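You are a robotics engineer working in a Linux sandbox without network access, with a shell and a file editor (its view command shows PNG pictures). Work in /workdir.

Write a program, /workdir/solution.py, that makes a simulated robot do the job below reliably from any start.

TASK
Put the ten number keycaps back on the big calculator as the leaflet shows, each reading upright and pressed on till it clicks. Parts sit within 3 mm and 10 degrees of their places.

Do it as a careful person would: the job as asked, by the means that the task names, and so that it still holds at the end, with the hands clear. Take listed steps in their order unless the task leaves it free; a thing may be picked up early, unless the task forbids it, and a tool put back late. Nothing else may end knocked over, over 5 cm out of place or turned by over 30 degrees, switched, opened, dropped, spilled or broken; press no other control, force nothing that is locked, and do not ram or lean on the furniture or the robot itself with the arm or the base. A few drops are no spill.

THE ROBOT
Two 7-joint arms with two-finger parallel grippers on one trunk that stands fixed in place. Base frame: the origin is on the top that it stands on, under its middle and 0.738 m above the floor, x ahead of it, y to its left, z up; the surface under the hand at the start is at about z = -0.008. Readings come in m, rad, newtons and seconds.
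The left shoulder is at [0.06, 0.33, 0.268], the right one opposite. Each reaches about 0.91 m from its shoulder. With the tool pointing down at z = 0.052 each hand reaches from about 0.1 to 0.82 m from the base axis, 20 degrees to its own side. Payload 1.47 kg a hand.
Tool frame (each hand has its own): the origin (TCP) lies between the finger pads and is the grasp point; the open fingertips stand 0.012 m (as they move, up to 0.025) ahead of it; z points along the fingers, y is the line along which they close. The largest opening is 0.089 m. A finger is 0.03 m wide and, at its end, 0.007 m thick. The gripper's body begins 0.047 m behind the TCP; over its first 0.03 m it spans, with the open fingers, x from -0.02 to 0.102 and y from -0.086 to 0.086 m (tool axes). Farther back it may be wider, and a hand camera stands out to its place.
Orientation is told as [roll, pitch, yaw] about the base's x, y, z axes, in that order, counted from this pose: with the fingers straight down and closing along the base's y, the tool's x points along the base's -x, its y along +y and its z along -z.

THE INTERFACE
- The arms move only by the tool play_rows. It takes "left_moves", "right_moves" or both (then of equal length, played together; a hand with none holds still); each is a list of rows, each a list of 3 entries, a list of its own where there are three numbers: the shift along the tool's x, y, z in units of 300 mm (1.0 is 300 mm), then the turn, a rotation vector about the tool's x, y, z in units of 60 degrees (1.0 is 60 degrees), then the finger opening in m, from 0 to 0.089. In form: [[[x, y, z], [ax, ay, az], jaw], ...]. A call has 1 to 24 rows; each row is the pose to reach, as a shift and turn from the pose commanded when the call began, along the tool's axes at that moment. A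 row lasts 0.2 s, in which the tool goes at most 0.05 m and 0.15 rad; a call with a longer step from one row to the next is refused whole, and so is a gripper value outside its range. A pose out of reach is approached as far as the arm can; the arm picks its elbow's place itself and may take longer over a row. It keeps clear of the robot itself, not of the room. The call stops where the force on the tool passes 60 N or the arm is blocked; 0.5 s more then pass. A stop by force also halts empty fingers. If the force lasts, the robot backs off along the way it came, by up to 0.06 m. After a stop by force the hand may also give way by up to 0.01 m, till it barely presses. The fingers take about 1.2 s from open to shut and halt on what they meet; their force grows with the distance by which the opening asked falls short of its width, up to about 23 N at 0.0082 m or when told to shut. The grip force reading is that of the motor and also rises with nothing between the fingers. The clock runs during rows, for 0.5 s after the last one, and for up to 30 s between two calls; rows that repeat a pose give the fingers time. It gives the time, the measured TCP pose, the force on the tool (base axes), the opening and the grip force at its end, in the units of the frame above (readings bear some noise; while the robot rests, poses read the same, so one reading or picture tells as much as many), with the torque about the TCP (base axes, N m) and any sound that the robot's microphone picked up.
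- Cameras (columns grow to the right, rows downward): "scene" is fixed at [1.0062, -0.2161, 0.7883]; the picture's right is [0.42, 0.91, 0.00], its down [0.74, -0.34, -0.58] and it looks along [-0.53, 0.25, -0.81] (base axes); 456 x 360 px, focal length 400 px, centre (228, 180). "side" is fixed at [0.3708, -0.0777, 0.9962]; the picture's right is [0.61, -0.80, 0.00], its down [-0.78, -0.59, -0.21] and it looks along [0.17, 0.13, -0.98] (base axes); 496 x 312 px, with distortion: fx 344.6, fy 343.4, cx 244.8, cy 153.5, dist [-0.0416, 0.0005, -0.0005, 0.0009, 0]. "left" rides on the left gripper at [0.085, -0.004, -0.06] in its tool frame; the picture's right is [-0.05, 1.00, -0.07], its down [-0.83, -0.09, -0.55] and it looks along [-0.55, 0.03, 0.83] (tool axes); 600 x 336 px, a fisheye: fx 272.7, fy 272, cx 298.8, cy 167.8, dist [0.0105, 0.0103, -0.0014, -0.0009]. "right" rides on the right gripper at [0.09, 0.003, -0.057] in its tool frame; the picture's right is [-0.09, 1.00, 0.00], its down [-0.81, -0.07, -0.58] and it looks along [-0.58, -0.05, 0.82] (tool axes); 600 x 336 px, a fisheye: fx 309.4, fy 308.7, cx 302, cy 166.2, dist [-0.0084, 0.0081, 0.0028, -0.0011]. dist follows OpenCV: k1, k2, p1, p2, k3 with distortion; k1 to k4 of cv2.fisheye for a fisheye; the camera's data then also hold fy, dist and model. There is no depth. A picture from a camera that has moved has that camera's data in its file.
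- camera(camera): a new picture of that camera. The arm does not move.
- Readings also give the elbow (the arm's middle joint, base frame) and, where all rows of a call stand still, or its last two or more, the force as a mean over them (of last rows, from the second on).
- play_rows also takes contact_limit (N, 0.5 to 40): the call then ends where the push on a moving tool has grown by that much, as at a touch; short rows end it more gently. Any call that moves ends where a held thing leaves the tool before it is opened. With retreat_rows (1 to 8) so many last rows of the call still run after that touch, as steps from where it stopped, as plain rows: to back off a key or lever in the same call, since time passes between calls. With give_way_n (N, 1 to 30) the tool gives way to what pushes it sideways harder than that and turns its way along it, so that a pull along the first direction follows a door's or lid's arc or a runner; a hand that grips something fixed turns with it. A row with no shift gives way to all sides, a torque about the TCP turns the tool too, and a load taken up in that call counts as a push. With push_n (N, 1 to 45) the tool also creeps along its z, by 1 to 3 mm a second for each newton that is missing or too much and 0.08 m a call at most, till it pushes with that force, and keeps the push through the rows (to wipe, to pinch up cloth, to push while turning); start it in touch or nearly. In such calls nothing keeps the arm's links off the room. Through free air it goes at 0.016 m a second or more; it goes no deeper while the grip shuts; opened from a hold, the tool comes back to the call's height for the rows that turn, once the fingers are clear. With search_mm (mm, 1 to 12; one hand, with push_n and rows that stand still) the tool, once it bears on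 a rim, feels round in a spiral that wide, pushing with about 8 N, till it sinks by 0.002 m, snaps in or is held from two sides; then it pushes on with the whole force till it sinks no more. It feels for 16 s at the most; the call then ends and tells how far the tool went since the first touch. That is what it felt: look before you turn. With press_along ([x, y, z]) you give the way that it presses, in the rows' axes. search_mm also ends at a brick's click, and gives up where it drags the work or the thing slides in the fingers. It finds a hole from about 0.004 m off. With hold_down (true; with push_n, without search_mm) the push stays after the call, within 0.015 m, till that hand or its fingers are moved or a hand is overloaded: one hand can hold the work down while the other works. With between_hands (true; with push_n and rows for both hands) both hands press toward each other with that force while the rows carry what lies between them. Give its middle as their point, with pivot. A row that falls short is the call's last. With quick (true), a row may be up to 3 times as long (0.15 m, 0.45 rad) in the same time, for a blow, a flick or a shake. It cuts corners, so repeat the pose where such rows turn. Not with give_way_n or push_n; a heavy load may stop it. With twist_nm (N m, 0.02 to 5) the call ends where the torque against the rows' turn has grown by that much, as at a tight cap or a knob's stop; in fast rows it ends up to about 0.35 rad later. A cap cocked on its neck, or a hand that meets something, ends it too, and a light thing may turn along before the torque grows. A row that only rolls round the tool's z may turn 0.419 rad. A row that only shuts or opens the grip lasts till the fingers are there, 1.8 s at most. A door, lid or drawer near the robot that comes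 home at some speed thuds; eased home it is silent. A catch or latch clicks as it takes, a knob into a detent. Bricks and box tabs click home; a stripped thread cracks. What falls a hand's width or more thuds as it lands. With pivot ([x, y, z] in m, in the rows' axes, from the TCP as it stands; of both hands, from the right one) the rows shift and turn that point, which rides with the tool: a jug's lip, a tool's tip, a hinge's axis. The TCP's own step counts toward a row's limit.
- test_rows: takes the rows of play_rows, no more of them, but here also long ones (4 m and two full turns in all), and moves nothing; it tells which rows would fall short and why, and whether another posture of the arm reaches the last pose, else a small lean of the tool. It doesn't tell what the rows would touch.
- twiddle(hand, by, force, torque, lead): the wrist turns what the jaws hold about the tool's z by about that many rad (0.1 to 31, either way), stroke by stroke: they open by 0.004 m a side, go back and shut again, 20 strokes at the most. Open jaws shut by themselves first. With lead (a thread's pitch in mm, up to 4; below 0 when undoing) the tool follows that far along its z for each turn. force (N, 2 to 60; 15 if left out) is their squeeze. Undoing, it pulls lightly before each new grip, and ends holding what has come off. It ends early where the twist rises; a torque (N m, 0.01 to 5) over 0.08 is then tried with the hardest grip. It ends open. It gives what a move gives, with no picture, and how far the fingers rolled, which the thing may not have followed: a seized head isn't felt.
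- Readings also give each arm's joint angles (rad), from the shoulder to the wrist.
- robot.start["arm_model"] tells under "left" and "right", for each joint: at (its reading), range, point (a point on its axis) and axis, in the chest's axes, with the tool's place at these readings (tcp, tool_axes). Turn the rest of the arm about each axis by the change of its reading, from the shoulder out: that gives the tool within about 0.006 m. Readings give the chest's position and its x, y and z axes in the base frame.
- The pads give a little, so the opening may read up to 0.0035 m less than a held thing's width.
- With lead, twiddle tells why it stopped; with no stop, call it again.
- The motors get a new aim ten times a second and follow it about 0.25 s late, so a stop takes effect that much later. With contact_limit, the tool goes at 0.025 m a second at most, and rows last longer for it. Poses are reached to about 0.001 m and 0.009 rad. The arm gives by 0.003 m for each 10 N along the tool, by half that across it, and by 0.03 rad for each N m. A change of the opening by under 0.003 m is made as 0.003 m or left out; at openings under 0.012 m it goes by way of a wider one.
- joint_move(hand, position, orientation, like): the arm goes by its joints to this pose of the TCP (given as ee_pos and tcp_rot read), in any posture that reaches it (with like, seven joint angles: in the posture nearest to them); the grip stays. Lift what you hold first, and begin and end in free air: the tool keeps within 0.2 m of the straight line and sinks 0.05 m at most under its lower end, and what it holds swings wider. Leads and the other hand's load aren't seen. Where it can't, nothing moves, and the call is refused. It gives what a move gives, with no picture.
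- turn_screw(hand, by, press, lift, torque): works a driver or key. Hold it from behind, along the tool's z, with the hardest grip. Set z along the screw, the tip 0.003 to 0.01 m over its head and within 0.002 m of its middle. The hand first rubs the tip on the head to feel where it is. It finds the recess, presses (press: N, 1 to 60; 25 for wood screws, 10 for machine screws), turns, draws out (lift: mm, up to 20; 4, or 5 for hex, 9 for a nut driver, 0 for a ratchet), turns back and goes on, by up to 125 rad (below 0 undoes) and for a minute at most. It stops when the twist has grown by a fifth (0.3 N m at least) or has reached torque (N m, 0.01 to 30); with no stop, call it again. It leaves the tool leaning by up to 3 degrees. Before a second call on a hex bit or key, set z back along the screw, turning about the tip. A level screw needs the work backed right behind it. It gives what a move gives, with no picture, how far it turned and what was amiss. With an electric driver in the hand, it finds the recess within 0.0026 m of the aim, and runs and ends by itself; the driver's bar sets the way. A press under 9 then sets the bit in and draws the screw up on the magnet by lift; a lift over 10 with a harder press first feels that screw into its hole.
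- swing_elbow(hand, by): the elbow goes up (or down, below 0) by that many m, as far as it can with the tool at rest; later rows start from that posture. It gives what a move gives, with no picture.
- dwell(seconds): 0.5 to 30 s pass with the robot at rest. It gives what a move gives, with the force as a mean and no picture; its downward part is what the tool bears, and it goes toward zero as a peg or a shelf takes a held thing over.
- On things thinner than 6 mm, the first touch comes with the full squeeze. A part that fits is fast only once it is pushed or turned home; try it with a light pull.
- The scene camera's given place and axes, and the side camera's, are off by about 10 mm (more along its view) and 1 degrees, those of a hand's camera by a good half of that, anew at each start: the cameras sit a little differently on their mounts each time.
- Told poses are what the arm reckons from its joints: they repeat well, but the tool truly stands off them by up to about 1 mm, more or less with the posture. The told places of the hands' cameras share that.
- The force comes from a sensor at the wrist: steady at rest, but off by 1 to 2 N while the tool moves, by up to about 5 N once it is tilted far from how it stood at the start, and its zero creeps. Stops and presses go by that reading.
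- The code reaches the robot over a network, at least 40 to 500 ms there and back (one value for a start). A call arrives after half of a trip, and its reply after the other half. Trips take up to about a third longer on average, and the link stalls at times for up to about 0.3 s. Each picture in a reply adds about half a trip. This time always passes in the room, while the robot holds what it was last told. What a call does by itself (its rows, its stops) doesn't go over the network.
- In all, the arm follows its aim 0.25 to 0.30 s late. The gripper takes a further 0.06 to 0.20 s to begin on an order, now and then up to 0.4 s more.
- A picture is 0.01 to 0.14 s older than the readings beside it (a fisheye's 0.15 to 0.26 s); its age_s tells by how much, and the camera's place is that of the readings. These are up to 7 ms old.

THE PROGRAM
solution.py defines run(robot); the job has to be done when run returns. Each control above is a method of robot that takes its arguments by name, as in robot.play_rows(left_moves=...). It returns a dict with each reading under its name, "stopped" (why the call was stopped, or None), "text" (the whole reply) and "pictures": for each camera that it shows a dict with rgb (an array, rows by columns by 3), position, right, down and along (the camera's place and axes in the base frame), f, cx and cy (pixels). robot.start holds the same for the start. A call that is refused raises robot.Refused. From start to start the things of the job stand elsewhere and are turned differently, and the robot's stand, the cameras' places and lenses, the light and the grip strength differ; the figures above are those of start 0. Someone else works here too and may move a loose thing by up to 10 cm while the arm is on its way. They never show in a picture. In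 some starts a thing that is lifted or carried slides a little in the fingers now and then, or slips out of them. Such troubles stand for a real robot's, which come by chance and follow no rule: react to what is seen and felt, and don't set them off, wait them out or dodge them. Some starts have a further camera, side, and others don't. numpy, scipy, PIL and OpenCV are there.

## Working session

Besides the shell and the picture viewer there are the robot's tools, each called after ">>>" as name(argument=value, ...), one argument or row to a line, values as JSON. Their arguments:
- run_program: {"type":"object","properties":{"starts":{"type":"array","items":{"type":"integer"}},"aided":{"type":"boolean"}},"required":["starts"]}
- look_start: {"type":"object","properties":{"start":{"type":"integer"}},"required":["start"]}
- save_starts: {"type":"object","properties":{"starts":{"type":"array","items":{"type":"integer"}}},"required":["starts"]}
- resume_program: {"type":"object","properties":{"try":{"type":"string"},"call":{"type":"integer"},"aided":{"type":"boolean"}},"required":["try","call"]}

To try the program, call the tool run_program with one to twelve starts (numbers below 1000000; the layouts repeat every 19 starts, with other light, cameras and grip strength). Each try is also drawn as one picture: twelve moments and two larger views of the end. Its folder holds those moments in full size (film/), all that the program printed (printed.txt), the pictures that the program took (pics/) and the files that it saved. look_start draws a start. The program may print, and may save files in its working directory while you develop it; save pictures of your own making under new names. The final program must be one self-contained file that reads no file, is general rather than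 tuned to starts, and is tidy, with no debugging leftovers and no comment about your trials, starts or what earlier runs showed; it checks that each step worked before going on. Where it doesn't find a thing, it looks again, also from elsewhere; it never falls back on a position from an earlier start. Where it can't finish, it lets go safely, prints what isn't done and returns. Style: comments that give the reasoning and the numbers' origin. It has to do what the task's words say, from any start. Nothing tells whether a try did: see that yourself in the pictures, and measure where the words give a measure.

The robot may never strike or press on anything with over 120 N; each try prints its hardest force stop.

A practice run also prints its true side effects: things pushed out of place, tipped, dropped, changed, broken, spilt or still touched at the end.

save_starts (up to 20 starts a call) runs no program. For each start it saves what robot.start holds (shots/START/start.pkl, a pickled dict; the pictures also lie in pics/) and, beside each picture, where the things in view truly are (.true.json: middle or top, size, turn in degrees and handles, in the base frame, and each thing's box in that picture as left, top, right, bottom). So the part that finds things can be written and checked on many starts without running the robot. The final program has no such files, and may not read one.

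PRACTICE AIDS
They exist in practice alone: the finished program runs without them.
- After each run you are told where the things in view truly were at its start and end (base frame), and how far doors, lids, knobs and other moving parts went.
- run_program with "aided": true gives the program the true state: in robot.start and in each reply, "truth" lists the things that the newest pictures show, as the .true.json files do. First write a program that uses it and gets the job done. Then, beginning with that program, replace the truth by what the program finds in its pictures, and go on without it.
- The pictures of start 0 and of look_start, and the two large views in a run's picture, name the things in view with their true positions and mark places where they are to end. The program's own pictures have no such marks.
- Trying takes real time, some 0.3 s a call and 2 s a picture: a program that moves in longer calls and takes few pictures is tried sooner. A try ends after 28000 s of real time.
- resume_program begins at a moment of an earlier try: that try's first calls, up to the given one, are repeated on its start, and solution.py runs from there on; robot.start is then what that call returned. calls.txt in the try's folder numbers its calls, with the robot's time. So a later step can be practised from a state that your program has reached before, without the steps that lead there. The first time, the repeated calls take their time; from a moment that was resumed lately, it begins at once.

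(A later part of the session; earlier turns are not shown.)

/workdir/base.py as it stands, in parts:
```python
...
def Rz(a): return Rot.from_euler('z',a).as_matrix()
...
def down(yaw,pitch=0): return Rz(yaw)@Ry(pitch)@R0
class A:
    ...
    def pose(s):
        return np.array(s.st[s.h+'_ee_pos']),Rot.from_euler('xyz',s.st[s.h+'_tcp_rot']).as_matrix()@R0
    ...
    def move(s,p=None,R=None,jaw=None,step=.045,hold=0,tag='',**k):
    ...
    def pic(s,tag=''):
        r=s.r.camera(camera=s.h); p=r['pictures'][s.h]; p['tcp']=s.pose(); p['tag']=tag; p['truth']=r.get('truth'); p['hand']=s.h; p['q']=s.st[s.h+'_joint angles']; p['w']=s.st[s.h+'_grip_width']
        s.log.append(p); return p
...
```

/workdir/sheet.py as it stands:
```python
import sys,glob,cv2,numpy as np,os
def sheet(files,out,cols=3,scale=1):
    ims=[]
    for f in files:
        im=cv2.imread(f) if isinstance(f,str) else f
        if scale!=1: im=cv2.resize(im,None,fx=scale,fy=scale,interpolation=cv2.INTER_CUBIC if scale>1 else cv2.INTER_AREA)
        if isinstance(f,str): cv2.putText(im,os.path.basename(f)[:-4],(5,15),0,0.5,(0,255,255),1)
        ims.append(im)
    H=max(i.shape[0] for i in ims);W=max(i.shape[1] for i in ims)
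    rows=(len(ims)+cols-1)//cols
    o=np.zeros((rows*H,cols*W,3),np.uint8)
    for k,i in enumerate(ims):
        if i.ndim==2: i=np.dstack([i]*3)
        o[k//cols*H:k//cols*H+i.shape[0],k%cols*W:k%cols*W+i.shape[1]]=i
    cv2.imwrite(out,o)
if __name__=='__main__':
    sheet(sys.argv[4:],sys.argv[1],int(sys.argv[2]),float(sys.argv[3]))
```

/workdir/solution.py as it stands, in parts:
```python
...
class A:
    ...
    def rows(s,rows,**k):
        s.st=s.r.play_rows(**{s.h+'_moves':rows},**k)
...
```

```bash
cd /workdir; cat runs/007_start15/printed.txt | sed "s/ (left hand).*\[\] \[\]//; s/None \[\] \[\]//" | cut -c1-260 | head -32
```

```text
down 9.0 [0.2156, 0.1812, 0.0283] [0.0, 0.002, 0.102] F [-0.1, 0.2, 0.2] [-0.02, -0.01, 0.0] w 0.0347 0.0 
grip 10.3 [0.2158, 0.1813, 0.0282] [-0.002, 0.0, 0.102] F [-0.1, 0.2, 0.6] [-0.03, -0.01, 0.0] w 0.0205 21.7 
lift 11.4 [0.2167, 0.1815, 0.0849] [-0.002, 0.0, 0.102] F [0.2, -0.2, -0.3] [0.03, 0.02, 0.01] w 0.0205 21.8 
hover 15.7 [0.3056, -0.1044, 0.0575] [0.002, 0.0, 0.11] F [0.2, 0.0, 0.2] [0.01, 0.04, 0.0] w 0.0205 21.7 
touch 18.8 [0.3057, -0.1042, 0.0494] [0.002, 0.002, 0.11] F [-0.6, 0.2, 1.1] [0.0, -0.05, 0.0] w 0.0205 22.5 stopped in row 11
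push5 21.2 [0.3057, -0.104, 0.0492] [-0.008, 0.0, 0.103] F [-0.9, 0.2, 5.6] [-0.12, -0.1, 0.04] w 0.0205 21.8 
push10 23.7 [0.3057, -0.1039, 0.049] [-0.016, 0.0, 0.103] F [-1.5, 1.4, 10.3] [-0.22, -0.09, 0.02] w 0.0205 22.0 
push20 26.2 [0.3054, -0.1036, 0.0485] [-0.032, -0.007, 0.105] F [-0.5, 2.2, 20.6] [-0.28, -0.1, -0.03] w 0.0205 21.8 
push30 28.6 [0.3053, -0.1032, 0.0481] [-0.05, -0.009, 0.104] F [-0.6, 2.2, 31.0] [-0.46, -0.14, -0.03] w 0.0205 22.2 
push38 31.1 [0.3052, -0.1027, 0.0479] [-0.066, -0.01, 0.105] F [-0.2, 0.2, 36.4] [-0.51, -0.15, -0.02] w 0.0205 21.9 
push45 33.6 [0.305, -0.1023, 0.0475] [-0.087, -0.017, 0.107] F [-1.1, 0.7, 43.6] [-0.62, -0.18, 0.0] w 0.0205 22.1 
ease 35.7 [0.299, -0.0928, 0.0486] [-0.042, -0.007, 0.105] F [2.7, -5.7, 2.7] [-0.23, -0.1, -0.02] w 0.0208 21.7 
pull 37.0 [0.2984, -0.0922, 0.0483] [-0.038, -0.005, 0.103] F [1.4, -5.1, 2.2] [-0.21, -0.11, -0.03] w 0.0208 21.7 
pull 38.5 [0.298, -0.0914, 0.0483] [-0.035, -0.005, 0.105] F [1.9, -4.2, 1.0] [-0.17, -0.12, -0.02] w 0.0208 22.0 
pull 39.7 [0.298, -0.0914, 0.0483] [-0.035, -0.005, 0.105] F [1.9, -4.1, 1.0] [-0.17, -0.12, -0.02] w 0.0208 21.8 
pull 41.0 [0.2975, -0.0905, 0.0489] [-0.033, -0.003, 0.104] F [1.1, -4.4, -0.1] [-0.14, -0.09, -0.02] w 0.0208 21.6 
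pull 42.2 [0.2976, -0.0906, 0.049] [-0.031, -0.003, 0.104] F [0.6, -3.4, -0.1] [-0.13, -0.1, -0.02] w 0.0208 21.8 
again 44.7 [0.2976, -0.0905, 0.0486] [-0.037, -0.004, 0.105] F [-1.9, 1.1, 9.1] [-0.21, -0.05, -0.02] w 0.0208 21.9 
ease 46.8 [0.2976, -0.0905, 0.0487] [-0.033, -0.004, 0.105] F [0.1, -2.6, 2.5] [-0.15, -0.08, -0.02] w 0.0208 22.0 
open 48.2 [0.2974, -0.0889, 0.0486] [-0.026, 0.0, 0.103] F [-0.8, 0.7, 4.0] [-0.03, -0.02, -0.03] w 0.0239 0.1 
up 49.1 [0.3049, -0.1025, 0.0715] [0.007, 0.0, 0.105] F [-0.5, 0.2, 0.4] [-0.03, -0.08, 0.0] w 0.0239 0.0 
top 54.5 [0.306, -0.1056, 0.0568] [-0.002, 0.003, 0.105] F [-0.3, -0.1, 0.7] [-0.01, -0.05, 0.0] w 0.0 17.3 stopped in row 12
press 57.4 [0.3072, -0.1062, 0.053] [-0.017, 0.005, 0.112] F [0.7, 0.4, 43.3] [0.03, 0.0, 0.06] w 0.0 16.9 
ease 59.4 [0.3026, -0.0979, 0.0555] [0.009, 0.016, 0.11] F [2.6, -5.0, 3.1] [-0.12, -0.11, -0.01] w 0.0 17.4 
top 64.8 [0.2462, -0.0808, 0.0561] [-0.002, 0.0, 0.103] F [-0.3, 0.3, 0.5] [-0.05, -0.05, 0.0] w 0.0 16.8 stopped in row 14
   NEW left hand out of reach, approached as far as the arm can : row 9 (row 9: joint 2, 7 at its end (1 is at the shoulder); short by 0.002 m and 0.175 rad)
   NEW left hand out of reach, approached as far as the arm can : row 1 (row 1: joint 2, 7 at its end (1 is at the shoulder); short by 0.006 m and 0.14 rad)
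   NEW left hand out of reach, approached as far as the arm can : row 1 (row 1: joint 2, 7 at its end (1 is at the shoulder); short by 0.009 m and 0.14 rad)
down 72.6 [0.181, 0.1208, 0.1157] [0.0, 0.007, -2.059] F [-0.2, 0.1, 0.5] [-0.02, -0.03, -0.01] w 0.0347 0.0 None ['left hand out of reach, approached as far as the arm can: row 1 (row 1: joint 2, 7 at its end (1 is at the shoulder); short by 0.009 m and 0.14 
grip 74.0 [0.181, 0.1208, 0.1157] [0.0, 0.007, -2.059] F [-0.2, 0.0, 0.5] [-0.01, -0.02, -0.01] w 0.0 17.9 
   NEW left hand out of reach, approached as far as the arm can : row 1 (row 1: joint 2, 7 at its end (1 is at the shoulder); short by 0.004 m and 0.14 rad)
lift 74.9 [0.1797, 0.1204, 0.1166] [-0.002, 0.016, -2.068] F [-0.1, 0.5, 0.4] [-0.08, -0.02, -0.01] w 0.0 18.0 None ['left hand out of reach, approached as far as the arm can: row 1 (row 1: joint 2, 7 at its end (1 is at the shoulder); short by 0.004 m and 0.1
```

```bash
cd /workdir; cat base.py > solution.py; cat >> solution.py <<'E'
def run(robot):
    log=[]; a=A(robot,'right',log);b=A(robot,'left',log)
    known=set(robot.start)|{'left_mean force','right_mean force',"left joints allow a turn about the tool's z of","right joints allow a turn about the tool's z of"}
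    f0=robot.play_rows
    class W:
        def play_rows(s,**k):
            r=f0(**k)
            for q in r:
                if q not in known and not q.startswith('stopped in'): print('   NEW',q,':',r[q])
            return r
        camera=staticmethod(robot.camera)
    a.r=W()
    def sh(t): print(t,np.round((a.pose()[0]-H)*1000,1),a.st['right_ft_force'],a.st['right_grip_width'],bool(a.st['stopped']))
    Q=Rz(np.radians(-84)); O=np.array([0.328,-0.073,-.002]); R=down(np.radians(6))
    b.move([.35,0.3,.31])
    for c,yaw,st,mode in (([0.329,-0.235,0.0148],-73,[-.0009,-.0253],0),([0.285,-0.332,.0148],28,[-.0009,-.0539],1),([0.347,-0.285,.0148],162,[-.0009,.0034],2)):
        c=np.array(c);Rp=down(np.radians((yaw+90+30)%90-30)); R=Rz(np.radians(-84-yaw))@Rp
        if mode==1: Rp=Rz(np.pi/2)@Rp;R=Rz(np.pi/2)@R
        a.move(c+[0,0,.1],Rp,jaw=.035);a.move(c+[0,0,.04],Rp,hold=1);a.pic('pre')
        H=c+[0,0,.025-.006]
        a.move(H,Rp);sh('down')
        a.move(jaw=.0,hold=3);sh('grip');a.pic('grip')
        a.move(c+[0,0,.07],Rp);sh('lift');a.pic('lift')
        S=O+Q@[*st,0.0349]
        H=S+[0,0,.025-.006]
        a.move(H+[0,0,.035],R,hold=1)
        a.move(H+[0,0,.010],R,hold=1);a.pic('hover')
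        for i in range(1 if mode==1 else 4):
            a.move(a.pose()[0]+[0,0,-.012],step=.001,contact_limit=4);sh('touch')
        if mode==1: a.move(hold=3,push_n=45,search_mm=3);sh('search')
        if mode==2:
            for f in (8,12,16,20,25,30,40):
                a.move(a.pose()[0]+[0,0,-.03],step=.002,contact_limit=f);sh(f'held{f}')
        a.move(jaw=.023);sh('open');a.move(a.pose()[0]+[0,0,.04]);a.move(H+[0,0,.02],R);a.pic('after')
        a.move(jaw=0)
        H=S+[0,0,.0239]
        a.move(H+[0,0,.005],R)
        for f in (3,6,9,12,16,20,25,30,40,3):
            a.move(a.pose()[0]+[0,0,-.03],step=.002,contact_limit=f);sh(f'press{f}')
        a.move(S+[0,0,.07],R)
    pickle.dump(log,open('log.pkl','wb'))
E
```

```text
(no output)
```

>>> run_program(
  starts=[15],
  aided=true,
)

```text
start 15: the program ran to its end; ended at 145 s after 102 calls; force stops 0; side effects: none; picture: runs/008_start15/film.png
truly, at the start (base frame, m): big desk calculator middle [0.328, -0.073, 0.026], turned -84.0 degrees; number keycap middle [0.218, 0.017, 0.004], turned -83.0 degrees; number keycap middle [0.184, 0.123, 0.008], turned 73.0 degrees; number keycap middle [0.343, 0.104, 0.008], turned 50.0 degrees; number keycap middle [0.216, 0.181, 0.008], turned -84.0 degrees; number keycap middle [0.194, 0.254, 0.008], turned -30.0 degrees; number keycap middle [0.271, -0.263, 0.008], turned -159.0 degrees; number keycap middle [0.285, -0.332, 0.008], turned 28.0 degrees; number keycap middle [0.329, -0.235, 0.008], turned -73.0 degrees; number keycap middle [0.347, -0.285, 0.008], turned 162.0 degrees; number keycap middle [0.327, -0.362, 0.008], turned -161.0 degrees; calculator leaflet middle [0.546, -0.033, 0.13], turned -81.0 degrees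; brown keycap tray middle [0.353, -0.305, 0.003], turned -80.0 degrees; blue keycap tray middle [0.251, 0.186, 0.003], turned -72.0 degrees
truly, at the end (base frame, m): big desk calculator middle [0.325, -0.078, 0.026], turned -82.0 degrees; number keycap middle [0.218, 0.017, 0.004], turned -83.0 degrees; number keycap middle [0.184, 0.123, 0.008], turned 73.0 degrees; number keycap middle [0.343, 0.104, 0.008], turned 50.0 degrees; number keycap middle [0.216, 0.181, 0.008], turned -84.0 degrees; number keycap middle [0.194, 0.254, 0.008], turned -30.0 degrees; number keycap middle [0.271, -0.263, 0.008], turned -159.0 degrees; number keycap middle [0.273, -0.085, 0.026], turned -84.0 degrees; number keycap middle [0.293, -0.113, 0.027], turned 108.0 degrees; number keycap middle [0.332, -0.063, 0.025], turned -86.0 degrees; number keycap middle [0.327, -0.362, 0.008], turned -161.0 degrees; calculator leaflet middle [0.546, -0.033, 0.13], turned -81.0 degrees; brown keycap tray middle [0.353, -0.305, 0.003], turned -80.0 degrees; blue keycap tray middle [0.251, 0.186, 0.003], turned -72.0 degrees
0 True
press12 [ 1.9  1.2 -2. ] [-0.5, 0.5, 2.9] 0.0 True
press16 [-0.6  0.2 -7.3] [-3.0, -0.2, 3.6] 0.0 True
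press20 [-0.8 -0.3 -7.3] [-0.8, -0.4, 1.7] 0.0 True
press25 [-0.  -0.4 -7.4] [-1.0, 0.3, 1.1] 0.0 True
press30 [-0.1 -0.4 -7.4] [-1.3, 0.1, 1.7] 0.0 True
press40 [ 0.2 -0.3 -7.4] [-0.7, -0.1, 1.8] 0.0 True
press3 [-0.1 -0.4 -7.4] [-0.2, 0.0, 1.0] 0.0 True
down [ 0.3 -0.1  0.1] [0.0, 0.0, 0.8] 0.0347 False
grip [-0.1 -0.2 -0.4] [-0.1, 0.1, 0.3] 0.0205 False
lift [-0.4  0.4 50.8] [-0.2, -0.1, 0.2] 0.0205 False
touch [ 0.1  0.  -0.4] [-0.3, -0.4, 0.7] 0.0205 True
   NEW the right tool went since the first touch : [-0.0036, -0.0076, 0.0001]
search [-3.4 -7.7 -0.4] [6.7, -0.2, 7.7] 0.0205 False
open [-3.4 -7.6 -0.3] [0.0, 0.1, 0.3] 0.0223 False
press3 [0.9 0.1 0.3] [0.1, -0.4, 1.2] 0.0 True
press6 [1.  0.1 0.3] [-0.1, -0.1, 1.3] 0.0 True
press9 [1.1 0.2 0.3] [0.2, 0.0, 1.1] 0.0 True
press12 [1.1 0.2 0.3] [0.2, -0.1, 1.5] 0.0 True
press16 [1.2 0.4 0.2] [0.0, 0.2, 3.2] 0.0 True
press20 [1.3 0.9 0.1] [-0.4, -0.3, 4.8] 0.0 True
press25 [1.1 1.2 0.1] [-0.9, -0.7, 5.7] 0.0 True
press30 [0.9 1.6 0.5] [-0.9, -0.3, 6.3] 0.0 True
press40 [0.9 1.9 0.5] [-1.2, -0.3, 7.2] 0.0 True
press3 [0.8 1.5 0.6] [0.4, 0.5, 3.9] 0.0 True
down [0.  0.7 0.2] [-0.2, -0.1, 0.6] 0.0347 False
grip [0.1 0.5 0.3] [-0.2, -0.1, 1.7] 0.0183 False
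lift [ 0.1 -0.5 51.6] [-0.1, 0.0, 0.4] 0.0183 False
touch [-0.5 -0.9  6.4] [0.0, 0.2, 0.8] 0.0183 True
touch [-0.3 -0.9  6.4] [0.0, 0.1, 0.7] 0.0183 True
touch [-0.1 -0.9  6.5] [0.2, 0.0, 0.4] 0.0183 True
touch [ 0.  -0.8  6.5] [0.1, -0.2, 0.5] 0.0183 True
held8 [ 0.1 -0.4  6.4] [-0.2, 0.0, 0.8] 0.0183 True
held12 [ 0.3 -0.4  6.3] [0.4, -0.1, 1.1] 0.0183 True
held16 [ 0.5 -0.3  6.3] [0.1, 0.2, 0.7] 0.0183 True
held20 [ 0.4 -0.4  6.3] [-0.1, -0.2, 1.5] 0.0183 True
held25 [ 0.8 -0.3  6.4] [0.5, 0.0, 0.9] 0.0183 True
held30 [0.5 0.2 6.4] [-0.1, -0.3, 1.1] 0.0183 True
held40 [0.9 0.  6.4] [-0.2, -0.5, 1.6] 0.0183 True
open [-0.3 -0.7  6.2] [0.1, 0.1, 0.4] 0.0232 False
press3 [ 1.  -0.3  6.2] [-0.2, -0.2, 1.3] 0.0 True
press6 [1.  0.5 5.8] [0.0, 0.2, 1.9] 0.0 True
press9 [0.9 0.4 5.5] [0.7, 0.2, 2.9] 0.0 True
press12 [0.6 1.2 5.1] [0.6, 0.5, 3.3] 0.0 True
press16 [1.1 1.6 4.9] [0.6, 0.8, 4.1] 0.0 True
press20 [ 0.4  0.7 -1.2] [-1.0, -0.9, 5.5] 0.0 True
press25 [ 0.7  0.5 -1.2] [-0.6, -0.7, 4.7] 0.0 True
press30 [ 0.9  0.6 -1.2] [0.3, 0.4, 4.2] 0.0 True
press40 [ 1.4  0.7 -1.5] [0.1, -0.5, 5.5] 0.0 True
press3 [ 1.   0.5 -1.3] [0.3, 0.2, 3.1] 0.0 True
```

```bash
cd /workdir; head -22 runs/008_start15/printed.txt | cut -c1-200
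```

```text
down [-0.3  0.  -0.8] [-0.3, 0.2, 0.4] 0.0347 False
grip [ 0.1  0.3 -0.1] [0.2, 0.1, 0.8] 0.0201 False
lift [-0.3  0.4 51.1] [0.2, 0.0, 0.2] 0.0201 False
touch [ 0.2 -0.7 10.7] [0.0, -0.2, 1.3] 0.0 True
touch [ 0.6  0.3 10.6] [0.0, 0.0, 1.2] 0.0 True
touch [ 0.7  0.2 10.6] [-0.3, -0.1, 1.0] 0.0 True
touch [-0.1  0.6 10.4] [-0.3, 0.2, 1.2] 0.0 True
open [-0.   0.8 10.9] [-0.2, 1.1, 2.1] 0.0229 False
press3 [ 0.6 -0.1 -0.9] [-0.1, 0.1, 0.7] 0.0 True
press6 [ 1.1  0.1 -0.9] [0.2, -0.1, 0.9] 0.0 True
press9 [ 1.   0.2 -1.1] [0.5, -0.1, 1.1] 0.0 True
press12 [ 1.9  1.2 -2. ] [-0.5, 0.5, 2.9] 0.0 True
press16 [-0.6  0.2 -7.3] [-3.0, -0.2, 3.6] 0.0 True
press20 [-0.8 -0.3 -7.3] [-0.8, -0.4, 1.7] 0.0 True
press25 [-0.  -0.4 -7.4] [-1.0, 0.3, 1.1] 0.0 True
press30 [-0.1 -0.4 -7.4] [-1.3, 0.1, 1.7] 0.0 True
press40 [ 0.2 -0.3 -7.4] [-0.7, -0.1, 1.8] 0.0 True
press3 [-0.1 -0.4 -7.4] [-0.2, 0.0, 1.0] 0.0 True
down [ 0.3 -0.1  0.1] [0.0, 0.0, 0.8] 0.0347 False
grip [-0.1 -0.2 -0.4] [-0.1, 0.1, 0.3] 0.0205 False
lift [-0.4  0.4 50.8] [-0.2, -0.1, 0.2] 0.0205 False
touch [ 0.1  0.  -0.4] [-0.3, -0.4, 0.7] 0.0205 True
```

```bash
cd /workdir; python3 - <<'E'
s=open('solution.py').read()
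i=s.index("    for c,yaw,st,mode in")
s=s[:i]+'''    for c,yaw,st,mode in (([0.285,-0.332,.0148],28,[-.0009,-.0539],1),([0.329,-0.235,0.0148],-73,[-.0009,-.0253],0)):
        c=np.array(c);Rp=down(np.radians(yaw+90)); R=down(np.radians(6))
        a.move(c+[0,0,.1],Rp,jaw=.035)
        H=c+[0,0,.025-.0075]
        a.move(H,Rp)
        a.move(jaw=.0,hold=3);sh('grip');a.pic('grip')
        a.move(c+[0,0,.07],Rp);sh('lift')
        S=O+Q@[*st,0.0349]
        H=S+[0,0,.025-.0075]
        a.move(H+[0,0,.035],R,hold=1);print(a.st['stopped'])
        a.move(H+[0,0,.010],R,hold=1);a.pic('hover')
        for i in range(3):
            a.move(a.pose()[0]+[0,0,-.012],step=.001,contact_limit=2);sh('touch')
        for f in (3,5,8,12,16,22,30,40):
            a.move(a.pose()[0]+[0,0,-.03],step=.002,contact_limit=f);sh(f'held{f}')
            a.move(a.pose()[0]+[0,0,.004],step=.001,hold=2);sh(f'   pull')
        a.move(a.pose()[0]+[0,0,-.03],step=.002,contact_limit=10)
        a.move(jaw=.023);sh('open');a.move(a.pose()[0]+[0,0,.04]);a.pic('after')
    pickle.dump(log,open('log.pkl','wb'))
'''
open('solution.py','w').write(s)
E
```

```text
(no output)
```

>>> run_program(
  starts=[15],
  aided=true,
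)

```text
start 15: the program ran to its end; ended at 106 s after 63 calls; force stops 0; side effects: none; picture: runs/009_start15/film.png
truly, at the start (base frame, m): big desk calculator middle [0.328, -0.073, 0.026], turned -84.0 degrees; number keycap middle [0.218, 0.017, 0.004], turned -83.0 degrees; number keycap middle [0.184, 0.123, 0.008], turned 73.0 degrees; number keycap middle [0.343, 0.104, 0.008], turned 50.0 degrees; number keycap middle [0.216, 0.181, 0.008], turned -84.0 degrees; number keycap middle [0.194, 0.254, 0.008], turned -30.0 degrees; number keycap middle [0.271, -0.263, 0.008], turned -159.0 degrees; number keycap middle [0.285, -0.332, 0.008], turned 28.0 degrees; number keycap middle [0.329, -0.235, 0.008], turned -73.0 degrees; number keycap middle [0.347, -0.285, 0.008], turned 162.0 degrees; number keycap middle [0.327, -0.362, 0.008], turned -161.0 degrees; calculator leaflet middle [0.546, -0.033, 0.13], turned -81.0 degrees; brown keycap tray middle [0.353, -0.305, 0.003], turned -80.0 degrees; blue keycap tray middle [0.251, 0.186, 0.003], turned -72.0 degrees
truly, at the end (base frame, m): big desk calculator middle [0.328, -0.073, 0.026], turned -84.0 degrees; number keycap middle [0.218, 0.017, 0.004], turned -83.0 degrees; number keycap middle [0.184, 0.123, 0.008], turned 73.0 degrees; number keycap middle [0.343, 0.104, 0.008], turned 50.0 degrees; number keycap middle [0.216, 0.181, 0.008], turned -84.0 degrees; number keycap middle [0.194, 0.254, 0.008], turned -30.0 degrees; number keycap middle [0.271, -0.263, 0.008], turned -159.0 degrees; number keycap middle [0.275, -0.078, 0.025], turned -84.0 degrees; number keycap middle [0.303, -0.076, 0.025], turned -84.0 degrees; number keycap middle [0.347,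 -0.285, 0.008], turned 162.0 degrees; number keycap middle [0.327, -0.362, 0.008], turned -161.0 degrees; calculator leaflet middle [0.546, -0.033, 0.13], turned -81.0 degrees; brown keycap tray middle [0.353, -0.305, 0.003], turned -80.0 degrees; blue keycap tray middle [0.251, 0.186, 0.003], turned -72.0 degrees
grip [-0.1  0.3  0.2] [0.1, -0.2, 0.1] 0.0205 False
lift [ 0.8 -0.2 52.9] [-0.2, -0.1, 0.3] 0.0205 False
None
touch [ 0.4 -0.2  0.3] [-0.2, -0.1, 1.1] 0.0205 True
touch [ 0.5 -0.2  0.3] [-0.1, -0.3, 1.0] 0.0205 True
touch [ 0.6 -0.1  0.3] [0.0, -0.3, 0.9] 0.0205 True
held3 [0.7 0.  0.3] [-0.4, -0.4, 1.8] 0.0205 True
   pull [ 0.2 -0.3  4.1] [-0.3, 0.1, 0.2] 0.0205 False
held5 [ 0.9 -0.3  0.2] [-0.5, 0.3, 1.2] 0.0205 True
   pull [-0.   0.   4.3] [0.1, 0.4, 0.4] 0.0205 False
held8 [ 0.2 -0.2  0.5] [0.4, 0.3, 1.1] 0.0205 True
   pull [ 0.3 -0.2  4.4] [-0.2, 0.1, -0.2] 0.0205 False
held12 [0.8 0.  0.1] [-0.7, 0.0, 0.8] 0.0205 True
   pull [-0.1  0.1  4. ] [0.2, -0.1, 0.3] 0.0205 False
held16 [0.7 0.1 0.3] [-0.2, -0.2, 1.3] 0.0205 True
   pull [0.6 0.  3.9] [0.1, 0.3, 0.2] 0.0205 False
held22 [0.8 0.2 0.4] [-0.8, -0.5, 1.8] 0.0205 True
   pull [0.5 0.  3.8] [0.1, -0.2, 0.2] 0.0205 False
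   NEW heard : snap
held30 [ 0.3 -0.2 -0.9] [-0.3, 0.0, -2.0] 0.0205 True
   pull [-0.  -1.1  2.3] [0.4, -0.6, -5.8] 0.0205 False
held40 [-0.2 -0.9 -1. ] [-2.9, -0.9, 1.1] 0.0205 True
   pull [-0.8 -2.1  1.7] [0.7, -0.2, -5.3] 0.0205 False
open [-0.3 -1.7 -0.7] [0.1, 0.4, 0.0] 0.0229 False
grip [-0.4 -0.7  0.2] [-0.1, -0.2, 1.1] 0.0205 False
lift [ 0.8 -0.2 52.8] [0.1, -0.1, 0.2] 0.0205 False
None
touch [ 0.2 -1.2  4.7] [-0.4, -0.1, 0.5] 0.0205 True
touch [ 0.1 -1.2  4.7] [-0.2, 0.0, 0.5] 0.0205 True
touch [ 0.1 -1.2  4.6] [-0.3, 0.0, 0.4] 0.0205 True
held3 [-0.3 -1.3  4.2] [-0.7, 0.1, 0.6] 0.0205 True
   pull [ 0.1 -0.4  8.7] [-0.1, 0.2, 0.2] 0.0205 False
held5 [-0.3 -1.1  4.2] [-0.7, 0.2, 1.1] 0.0205 True
   pull [-0.1 -1.1  8.5] [0.0, 0.0, 0.0] 0.0205 False
held8 [-0.  -0.9  4.5] [-0.4, 0.2, 0.7] 0.0205 True
   pull [-0.2 -1.2  7.9] [0.0, -0.1, 0.3] 0.0205 False
held12 [-0.3 -1.4  0.4] [-0.5, 0.1, 1.7] 0.0205 True
   pull [ 0.3 -1.3  4.9] [-1.5, -0.7, 0.9] 0.0205 False
held16 [-0.4 -1.2  0.4] [-1.0, 0.0, 1.8] 0.0205 True
   pull [-0.4 -1.1  3.9] [-3.1, 0.0, -0.7] 0.0205 False
held22 [-0.5 -1.3  0.4] [-0.7, -0.4, 1.9] 0.0205 True
   pull [-0.3 -1.7  4.3] [-0.3, -0.2, 0.4] 0.0205 False
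held30 [-0.4 -1.3  0.3] [-1.3, -0.5, 2.5] 0.0205 True
   pull [-0.4 -1.8  3.6] [-2.7, 0.8, -0.3] 0.0205 False
   NEW heard : snap
held40 [-0.7 -1.5 -0.8] [-4.9, -0.5, 2.9] 0.0205 True
   pull [ 0.1 -1.3  1.2] [-1.7, -0.4, -5.8] 0.0205 False
open [ 0.4 -1.  -0.7] [-0.3, -0.3, 0.2] 0.0229 False
```

```bash
cd /workdir; python3 - <<'E'
s=open('solution.py').read()
i=s.index("    for c,yaw,st,mode in")
s=s[:i]+'''    for name,st in (('6',[.0289,-.0253]),('4',[-.0306,-.0253]),('8',[-.0009,.0034]),('2',[-.0009,-.0539]),('0',[-.0306,-.0825])):
      for yw in (6,96):
        R=down(np.radians(yw)); out=[]
        for d in (-2,-1,0,1,2):
            H=O+Q@[*st,0.0342+.025]+R@[0,d/1000,0]
            if d==-2: a.move(H+[0,0,.03],R,jaw=.0205)
            a.move(H+[0,0,.001],R)
            a.move(H+[0,0,-.016],R,step=.002,contact_limit=3)
            e=a.pose()[0]-H; out.append((round(float(e@R[:,1]*1000+d),1),round(float(e[2]*1000),1)))
            a.move(a.pose()[0]+[0,0,.014])
        a.move(H+[0,0,.03],R)
        print(name,yw,out)
    for yw in (17,107):
        c=np.array([0.329,-0.235,0.0148]);R=down(np.radians(yw));out=[]
        a.move(c+[0,0,.08],R,jaw=.03)
        for d in (12,9,8,7,6,5,4,3,2):
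            a.move(c+[0,0,.025-d/1000],R); a.move(jaw=0,hold=2); out.append((round(float(c[2]+.025-a.pose()[0][2])*1000,1),a.st['right_grip_width'])); a.move(jaw=.03)
        print(yw,out);a.move(c+[0,0,.08],R,jaw=.03)
    for c,yaw,st,mode in (([0.285,-0.332,.0148],28,[-.0009,-.0539],1),([0.329,-0.235,0.0148],-73,[-.0009,-.0253],0)):
        c=np.array(c);Rp=down(np.radians(yaw+90)); R=down(np.radians(6))
        a.move(c+[0,0,.1],Rp,jaw=.035)
        H=c+[0,0,.025-.0085]
        a.move(H,Rp)
        a.move(jaw=.0,hold=3)
        a.move(c+[0,0,.07],Rp)
        S=O+Q@[*st,0.0349]
        H=S+[0,0,.025-.0085]
        a.move(H+[0,0,.035],R,hold=1)
        a.move(H+[0,0,.010],R,hold=1)
        for i in (3,10):
            a.move(a.pose()[0]+[0,0,-.02],step=.001,contact_limit=i);sh('touch')
        a.move(jaw=.023);a.move(a.pose()[0]+[0,0,.015]);a.move(jaw=0 if mode else .004)
        H=S+[0,0,.0239];a.move(H+[0,0,.005],R)
        a.move(a.pose()[0]+[0,0,-.02],step=.001,contact_limit=3);sh('top')
        for i in range(10):
            F=np.array(a.st['right_ft_force']); d=np.r_[F[:2]*.0003,-.0035]
            a.rows([[list(R.T@d/.3),[0,0,0],a.jaw]]*3); sh('p')
            if 'heard' in a.st or a.st['right_ft_force'][2]>47: break
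        a.move(a.pose()[0]+[0,0,.045])
'''
open('solution.py','w').write(s)
E
```

```text
(no output)
```

>>> run_program(
  starts=[15],
  aided=true,
)

```text
start 15: the program crashed; ended at 1259 s after 1127 calls; force stops 0; side effects: none; picture: runs/010_start15/film.png
truly, at the start (base frame, m): big desk calculator middle [0.328, -0.073, 0.026], turned -84.0 degrees; number keycap middle [0.218, 0.017, 0.004], turned -83.0 degrees; number keycap middle [0.184, 0.123, 0.008], turned 73.0 degrees; number keycap middle [0.343, 0.104, 0.008], turned 50.0 degrees; number keycap middle [0.216, 0.181, 0.008], turned -84.0 degrees; number keycap middle [0.194, 0.254, 0.008], turned -30.0 degrees; number keycap middle [0.271, -0.263, 0.008], turned -159.0 degrees; number keycap middle [0.285, -0.332, 0.008], turned 28.0 degrees; number keycap middle [0.329, -0.235, 0.008], turned -73.0 degrees; number keycap middle [0.347, -0.285, 0.008], turned 162.0 degrees; number keycap middle [0.327, -0.362, 0.008], turned -161.0 degrees; calculator leaflet middle [0.546, -0.033, 0.13], turned -81.0 degrees; brown keycap tray middle [0.353, -0.305, 0.003], turned -80.0 degrees; blue keycap tray middle [0.251, 0.186, 0.003], turned -72.0 degrees
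truly, at the end (base frame, m): big desk calculator middle [0.328, -0.073, 0.026], turned -84.0 degrees; number keycap middle [0.218, 0.017, 0.004], turned -83.0 degrees; number keycap middle [0.184, 0.123, 0.008], turned 73.0 degrees; number keycap middle [0.343, 0.104, 0.008], turned 50.0 degrees; number keycap middle [0.216, 0.181, 0.008], turned -84.0 degrees; number keycap middle [0.194, 0.254, 0.008], turned -30.0 degrees; number keycap middle [0.271, -0.263, 0.008], turned -159.0 degrees; number keycap middle [0.285, -0.332, 0.008], turned 28.0 degrees; number keycap middle [0.329, -0.235, 0.008], turned -73.0 degrees; number keycap middle [0.347, -0.285, 0.008], turned 162.0 degrees; number keycap middle [0.327, -0.362, 0.008], turned -161.0 degrees; blue keycap tray middle [0.251, 0.186, 0.003], turned -72.0 degrees; brown keycap tray middle [0.353, -0.305, 0.003], turned -80.0 degrees; calculator leaflet middle [0.546, -0.033, 0.13], turned -81.0 degrees
ne 60, in run
    a.move(H+[0,0,-.016],R,step=.002,contact_limit=3)
    ~~~~~~^^^^^^^^^^^^^^^^^^^^^^^^^^^^^^^^^^^^^^^^^^^
  File "solution.py", line 26, in move
    if n>24 and not s.st['stopped']: return s.move(p,R,jaw,step,hold,tag,**k)
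                                            ~~~~~~^^^^^^^^^^^^^^^^^^^^^^^^^^^
  File "solution.py", line 26, in move
    if n>24 and not s.st['stopped']: return s.move(p,R,jaw,step,hold,tag,**k)
                                            ~~~~~~^^^^^^^^^^^^^^^^^^^^^^^^^^^
  File "solution.py", line 26, in move
    if n>24 and not s.st['stopped']: return s.move(p,R,jaw,step,hold,tag,**k)
                                            ~~~~~~^^^^^^^^^^^^^^^^^^^^^^^^^^^
  [Previous line repeated 982 more times]
  File "solution.py", line 25, in move
    s.rows(rows[:24],**k)
    ~~~~~~^^^^^^^^^^^^^^^
  File "solution.py", line 17, in rows
    s.st=s.r.play_rows(**{s.h+'_moves':rows},**k)
         ~~~~~~~~~~~~~^^^^^^^^^^^^^^^^^^^^^^^^^^^
  File "solution.py", line 44, in play_rows
    r=f0(**k)
    ~~~~~~~~~^^^^^^^^^^^^^^^^^^^^^^^^^^^^^^^^^^^^^^^^^^^^^^^^^^^^^^^^^^^^^^^^^^^^^^^^^^^^^^^^^^^^
    for chunk in iterable:
                 ^^^^^^^^
    yield from _iterencode_dict(o, _current_indent_level)
    yield from chunks
    yield from chunks
    yield from chunks
    yield from chunks
    yield buf + _floatstr(value)
                ~~~~~~~~~^^^^^^^
RecursionError: maximum recursion depth exceeded
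```

```bash
cd /workdir; head -3 runs/010_start15/printed.txt | cut -c1-200; sed -i "s/for yw in (6,96)/for yw in (6,-84)/; s/for yw in (17,107)/for yw in (17,-73)/; s/if n>24 and not s.st\['stopped'\]/if n>24 and not s.st['stopped'] and 'out of reach' not in s.st['text']/" solution.py base.py
```

```text
6 6 [(-1.6, -8.0), (-0.3, -8.3), (-0.1, -8.1), (1.0, -8.3), (2.4, -8.1)]
6 96 [(-3.0, -13.8), (-1.3, -14.0), (-0.0, -14.0), (0.8, -14.0), (0.9, -13.8)]
   NEW right hand out of reach, approached as far as the arm can : row 1 (row 1: the arm would meet the robot's body; short by 0.006 m and 0.0 rad)
```

>>> run_program(
  starts=[15],
  aided=true,
)

```text
start 15: the program ran to its end; ended at 314 s after 266 calls; force stops 0; side effects: none; picture: runs/011_start15/film.png
truly, at the start (base frame, m): big desk calculator middle [0.328, -0.073, 0.026], turned -84.0 degrees; number keycap middle [0.218, 0.017, 0.004], turned -83.0 degrees; number keycap middle [0.184, 0.123, 0.008], turned 73.0 degrees; number keycap middle [0.343, 0.104, 0.008], turned 50.0 degrees; number keycap middle [0.216, 0.181, 0.008], turned -84.0 degrees; number keycap middle [0.194, 0.254, 0.008], turned -30.0 degrees; number keycap middle [0.271, -0.263, 0.008], turned -159.0 degrees; number keycap middle [0.285, -0.332, 0.008], turned 28.0 degrees; number keycap middle [0.329, -0.235, 0.008], turned -73.0 degrees; number keycap middle [0.347, -0.285, 0.008], turned 162.0 degrees; number keycap middle [0.327, -0.362, 0.008], turned -161.0 degrees; calculator leaflet middle [0.546, -0.033, 0.13], turned -81.0 degrees; brown keycap tray middle [0.353, -0.305, 0.003], turned -80.0 degrees; blue keycap tray middle [0.251, 0.186, 0.003], turned -72.0 degrees
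truly, at the end (base frame, m): big desk calculator middle [0.328, -0.073, 0.026], turned -84.0 degrees; number keycap middle [0.218, 0.017, 0.004], turned -83.0 degrees; number keycap middle [0.184, 0.123, 0.008], turned 73.0 degrees; number keycap middle [0.343, 0.104, 0.008], turned 50.0 degrees; number keycap middle [0.216, 0.181, 0.008], turned -84.0 degrees; number keycap middle [0.194, 0.254, 0.008], turned -30.0 degrees; number keycap middle [0.276, -0.276, 0.008], turned -160.0 degrees; number keycap middle [0.275, -0.078, 0.025], turned -84.0 degrees; number keycap middle [0.303, -0.075, 0.025], turned -85.0 degrees; number keycap middle [0.351, -0.298, 0.008], turned 162.0 degrees; number keycap middle [0.33, -0.376, 0.008], turned -161.0 degrees; calculator leaflet middle [0.546, -0.033, 0.13], turned -81.0 degrees; brown keycap tray middle [0.357, -0.319, 0.003], turned -81.0 degrees; blue keycap tray middle [0.251, 0.186, 0.003], turned -72.0 degrees
 arm can : row 6 (row 6: the arm would meet the robot's body; short by 0.0 m and 0.052 rad)
   NEW right hand out of reach, approached as far as the arm can : row 1 (row 1: the arm would meet the robot's body; short by 0.011 m and 0.14 rad)
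   NEW right hand out of reach, approached as far as the arm can : row 1 (row 1: the arm would meet the robot's body; short by 0.009 m and 0.122 rad)
   NEW right hand out of reach, approached as far as the arm can : row 1 (row 1: the arm would meet the robot's body; short by 0.009 m and 0.122 rad)
   NEW right hand out of reach, approached as far as the arm can : row 1 (row 1: the arm would meet the robot's body; short by 0.009 m and 0.122 rad)
   NEW right hand out of reach, approached as far as the arm can : row 1 (row 1: the arm would meet the robot's body; short by 0.009 m and 0.122 rad)
   NEW right hand out of reach, approached as far as the arm can : row 1 (row 1: the arm would meet the robot's body; short by 0.008 m and 0.122 rad)
   NEW right hand out of reach, approached as far as the arm can : row 1 (row 1: the arm would meet the robot's body; short by 0.008 m and 0.122 rad)
   NEW right hand out of reach, approached as far as the arm can : row 1 (row 1: the arm would meet the robot's body; short by 0.008 m and 0.122 rad)
   NEW right hand out of reach, approached as far as the arm can : row 1 (row 1: the arm would meet the robot's body; short by 0.008 m and 0.122 rad)
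-73 [(-54.0, 0.0), (-53.9, 0.0), (-53.8, 0.0), (-53.7, 0.0), (-53.7, 0.0), (-54.3, 0.0), (-54.2, 0.0), (-54.1, 0.0), (-54.0, 0.0)]
   NEW right hand out of reach, approached as far as the arm can : row 1 (row 1: the arm would meet the robot's body; short by 0.0 m and 0.122 rad)
touch [ 0.4 -0.6  3.8] [0.0, -0.1, 0.6] 0.0205 True
touch [ 0.3 -0.4  0.5] [-0.3, -0.2, 1.2] 0.0205 True
top [0.9 0.3 0.3] [-0.3, -0.1, 1.2] 0.0 True
p [1.  0.5 0.2] [-2.8, -1.3, 8.4] 0.0 False
p [ 0.9  0.6 -0.1] [-3.4, -2.1, 18.3] 0.0 False
p [ 0.8  0.7 -0.2] [-2.7, -2.6, 25.0] 0.0 False
   NEW heard : snap
p [ 0.3  0.5 -1.2] [-4.0, -2.9, 30.6] 0.0 False
touch [ 0.6 -0.3  7.7] [-0.2, -0.1, 0.9] 0.0 True
touch [0.8 0.  7.7] [-0.6, -0.1, 1.2] 0.0 True
top [-0.4  0.3  0.8] [-0.6, -0.3, 1.3] 0.0037 True
p [-0.   0.1  0.6] [-2.2, -1.6, 7.5] 0.0028 False
p [-0.1  0.1  0.4] [-3.5, -2.3, 16.9] 0.0028 False
p [-0.2  0.1  0.3] [-2.7, -2.1, 23.6] 0.0028 False
p [-0.1  0.1  0.2] [-4.3, -2.1, 30.4] 0.0028 False
   NEW heard : snap
p [-0.4 -0.3 -1. ] [-5.1, -2.7, 37.9] 0.0028 False
```

```bash
cd /workdir; grep -v NEW runs/011_start15/printed.txt | head -11 | cut -c1-200; python3 sheet.py v/a.png 3 0.9 runs/011_start15/film/09* runs/011_start15/film/10* runs/011_start15/film/11*; tail -32 runs/011_start15/calls.txt | head -24| tr '\n' ';' | cut -c1-900
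```

```text
6 6 [(-1.6, -8.0), (-0.3, -8.3), (-0.1, -8.1), (1.0, -8.3), (2.4, -8.1)]
6 -84 [(-0.1, 29.9), (-0.2, 30.8), (-0.2, 30.8), (-0.2, 30.8), (-0.2, 30.8)]
4 6 [(-2.2, -8.1), (-0.9, -8.3), (-0.7, -8.2), (0.9, -1.4), (2.5, -0.2)]
4 -84 [(0.1, 14.2), (0.1, 14.2), (0.1, 14.2), (0.1, 14.2), (0.1, 14.2)]
8 6 [(-1.5, -14.0), (-1.3, -14.1), (0.0, -14.0), (1.0, -13.8), (1.9, -13.9)]
8 -84 [(0.4, 29.9), (0.3, 44.0), (-0.3, 58.5), (-0.5, 72.1), (-0.3, 85.2)]
2 6 [(2.3, 97.2), (2.2, 104.8), (1.8, 112.7), (1.4, 122.3), (2.0, 129.4)]
2 -84 [(46.3, 138.6), (46.1, 151.2), (46.1, 151.2), (46.1, 151.2), (46.1, 151.2)]
0 6 [(-27.5, 150.2), (-27.0, 153.1), (-27.0, 156.6), (-26.8, 160.0), (-27.0, 163.3)]
0 -84 [(69.8, 166.2), (69.6, 167.2), (69.6, 167.2), (69.6, 167.2), (69.6, 167.2)]
17 [(11.7, 0.0205), (8.6, 0.0205), (7.9, 0.0205), (7.0, 0.0205), (6.0, 0.0201), (5.3, 0.0195), (3.6, 0.0192), (2.8, 0.0189), (0.9, 0.0)]
235 270.0 s play_rows;236 272.3 s play_rows;237 274.9 s play_rows;238 276.3 s play_rows;239 277.2 s play_rows;240 278.4 s play_rows;241 279.3 s play_rows;242 281.3 s play_rows;243 282.6 s play_rows;244 283.8 s play_rows;245 285.1 s play_rows;246 286.3 s play_rows;247 287.2 s play_rows;248 288.8 s play_rows;249 290.2 s play_rows;250 292.1 s play_rows;251 293.2 s play_rows;252 294.8 s play_rows;253 295.9 s play_rows;254 297.6 s play_rows;255 299.4 s play_rows;256 300.6 s play_rows;257 301.5 s play_rows;258 303.0 s play_rows;
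```

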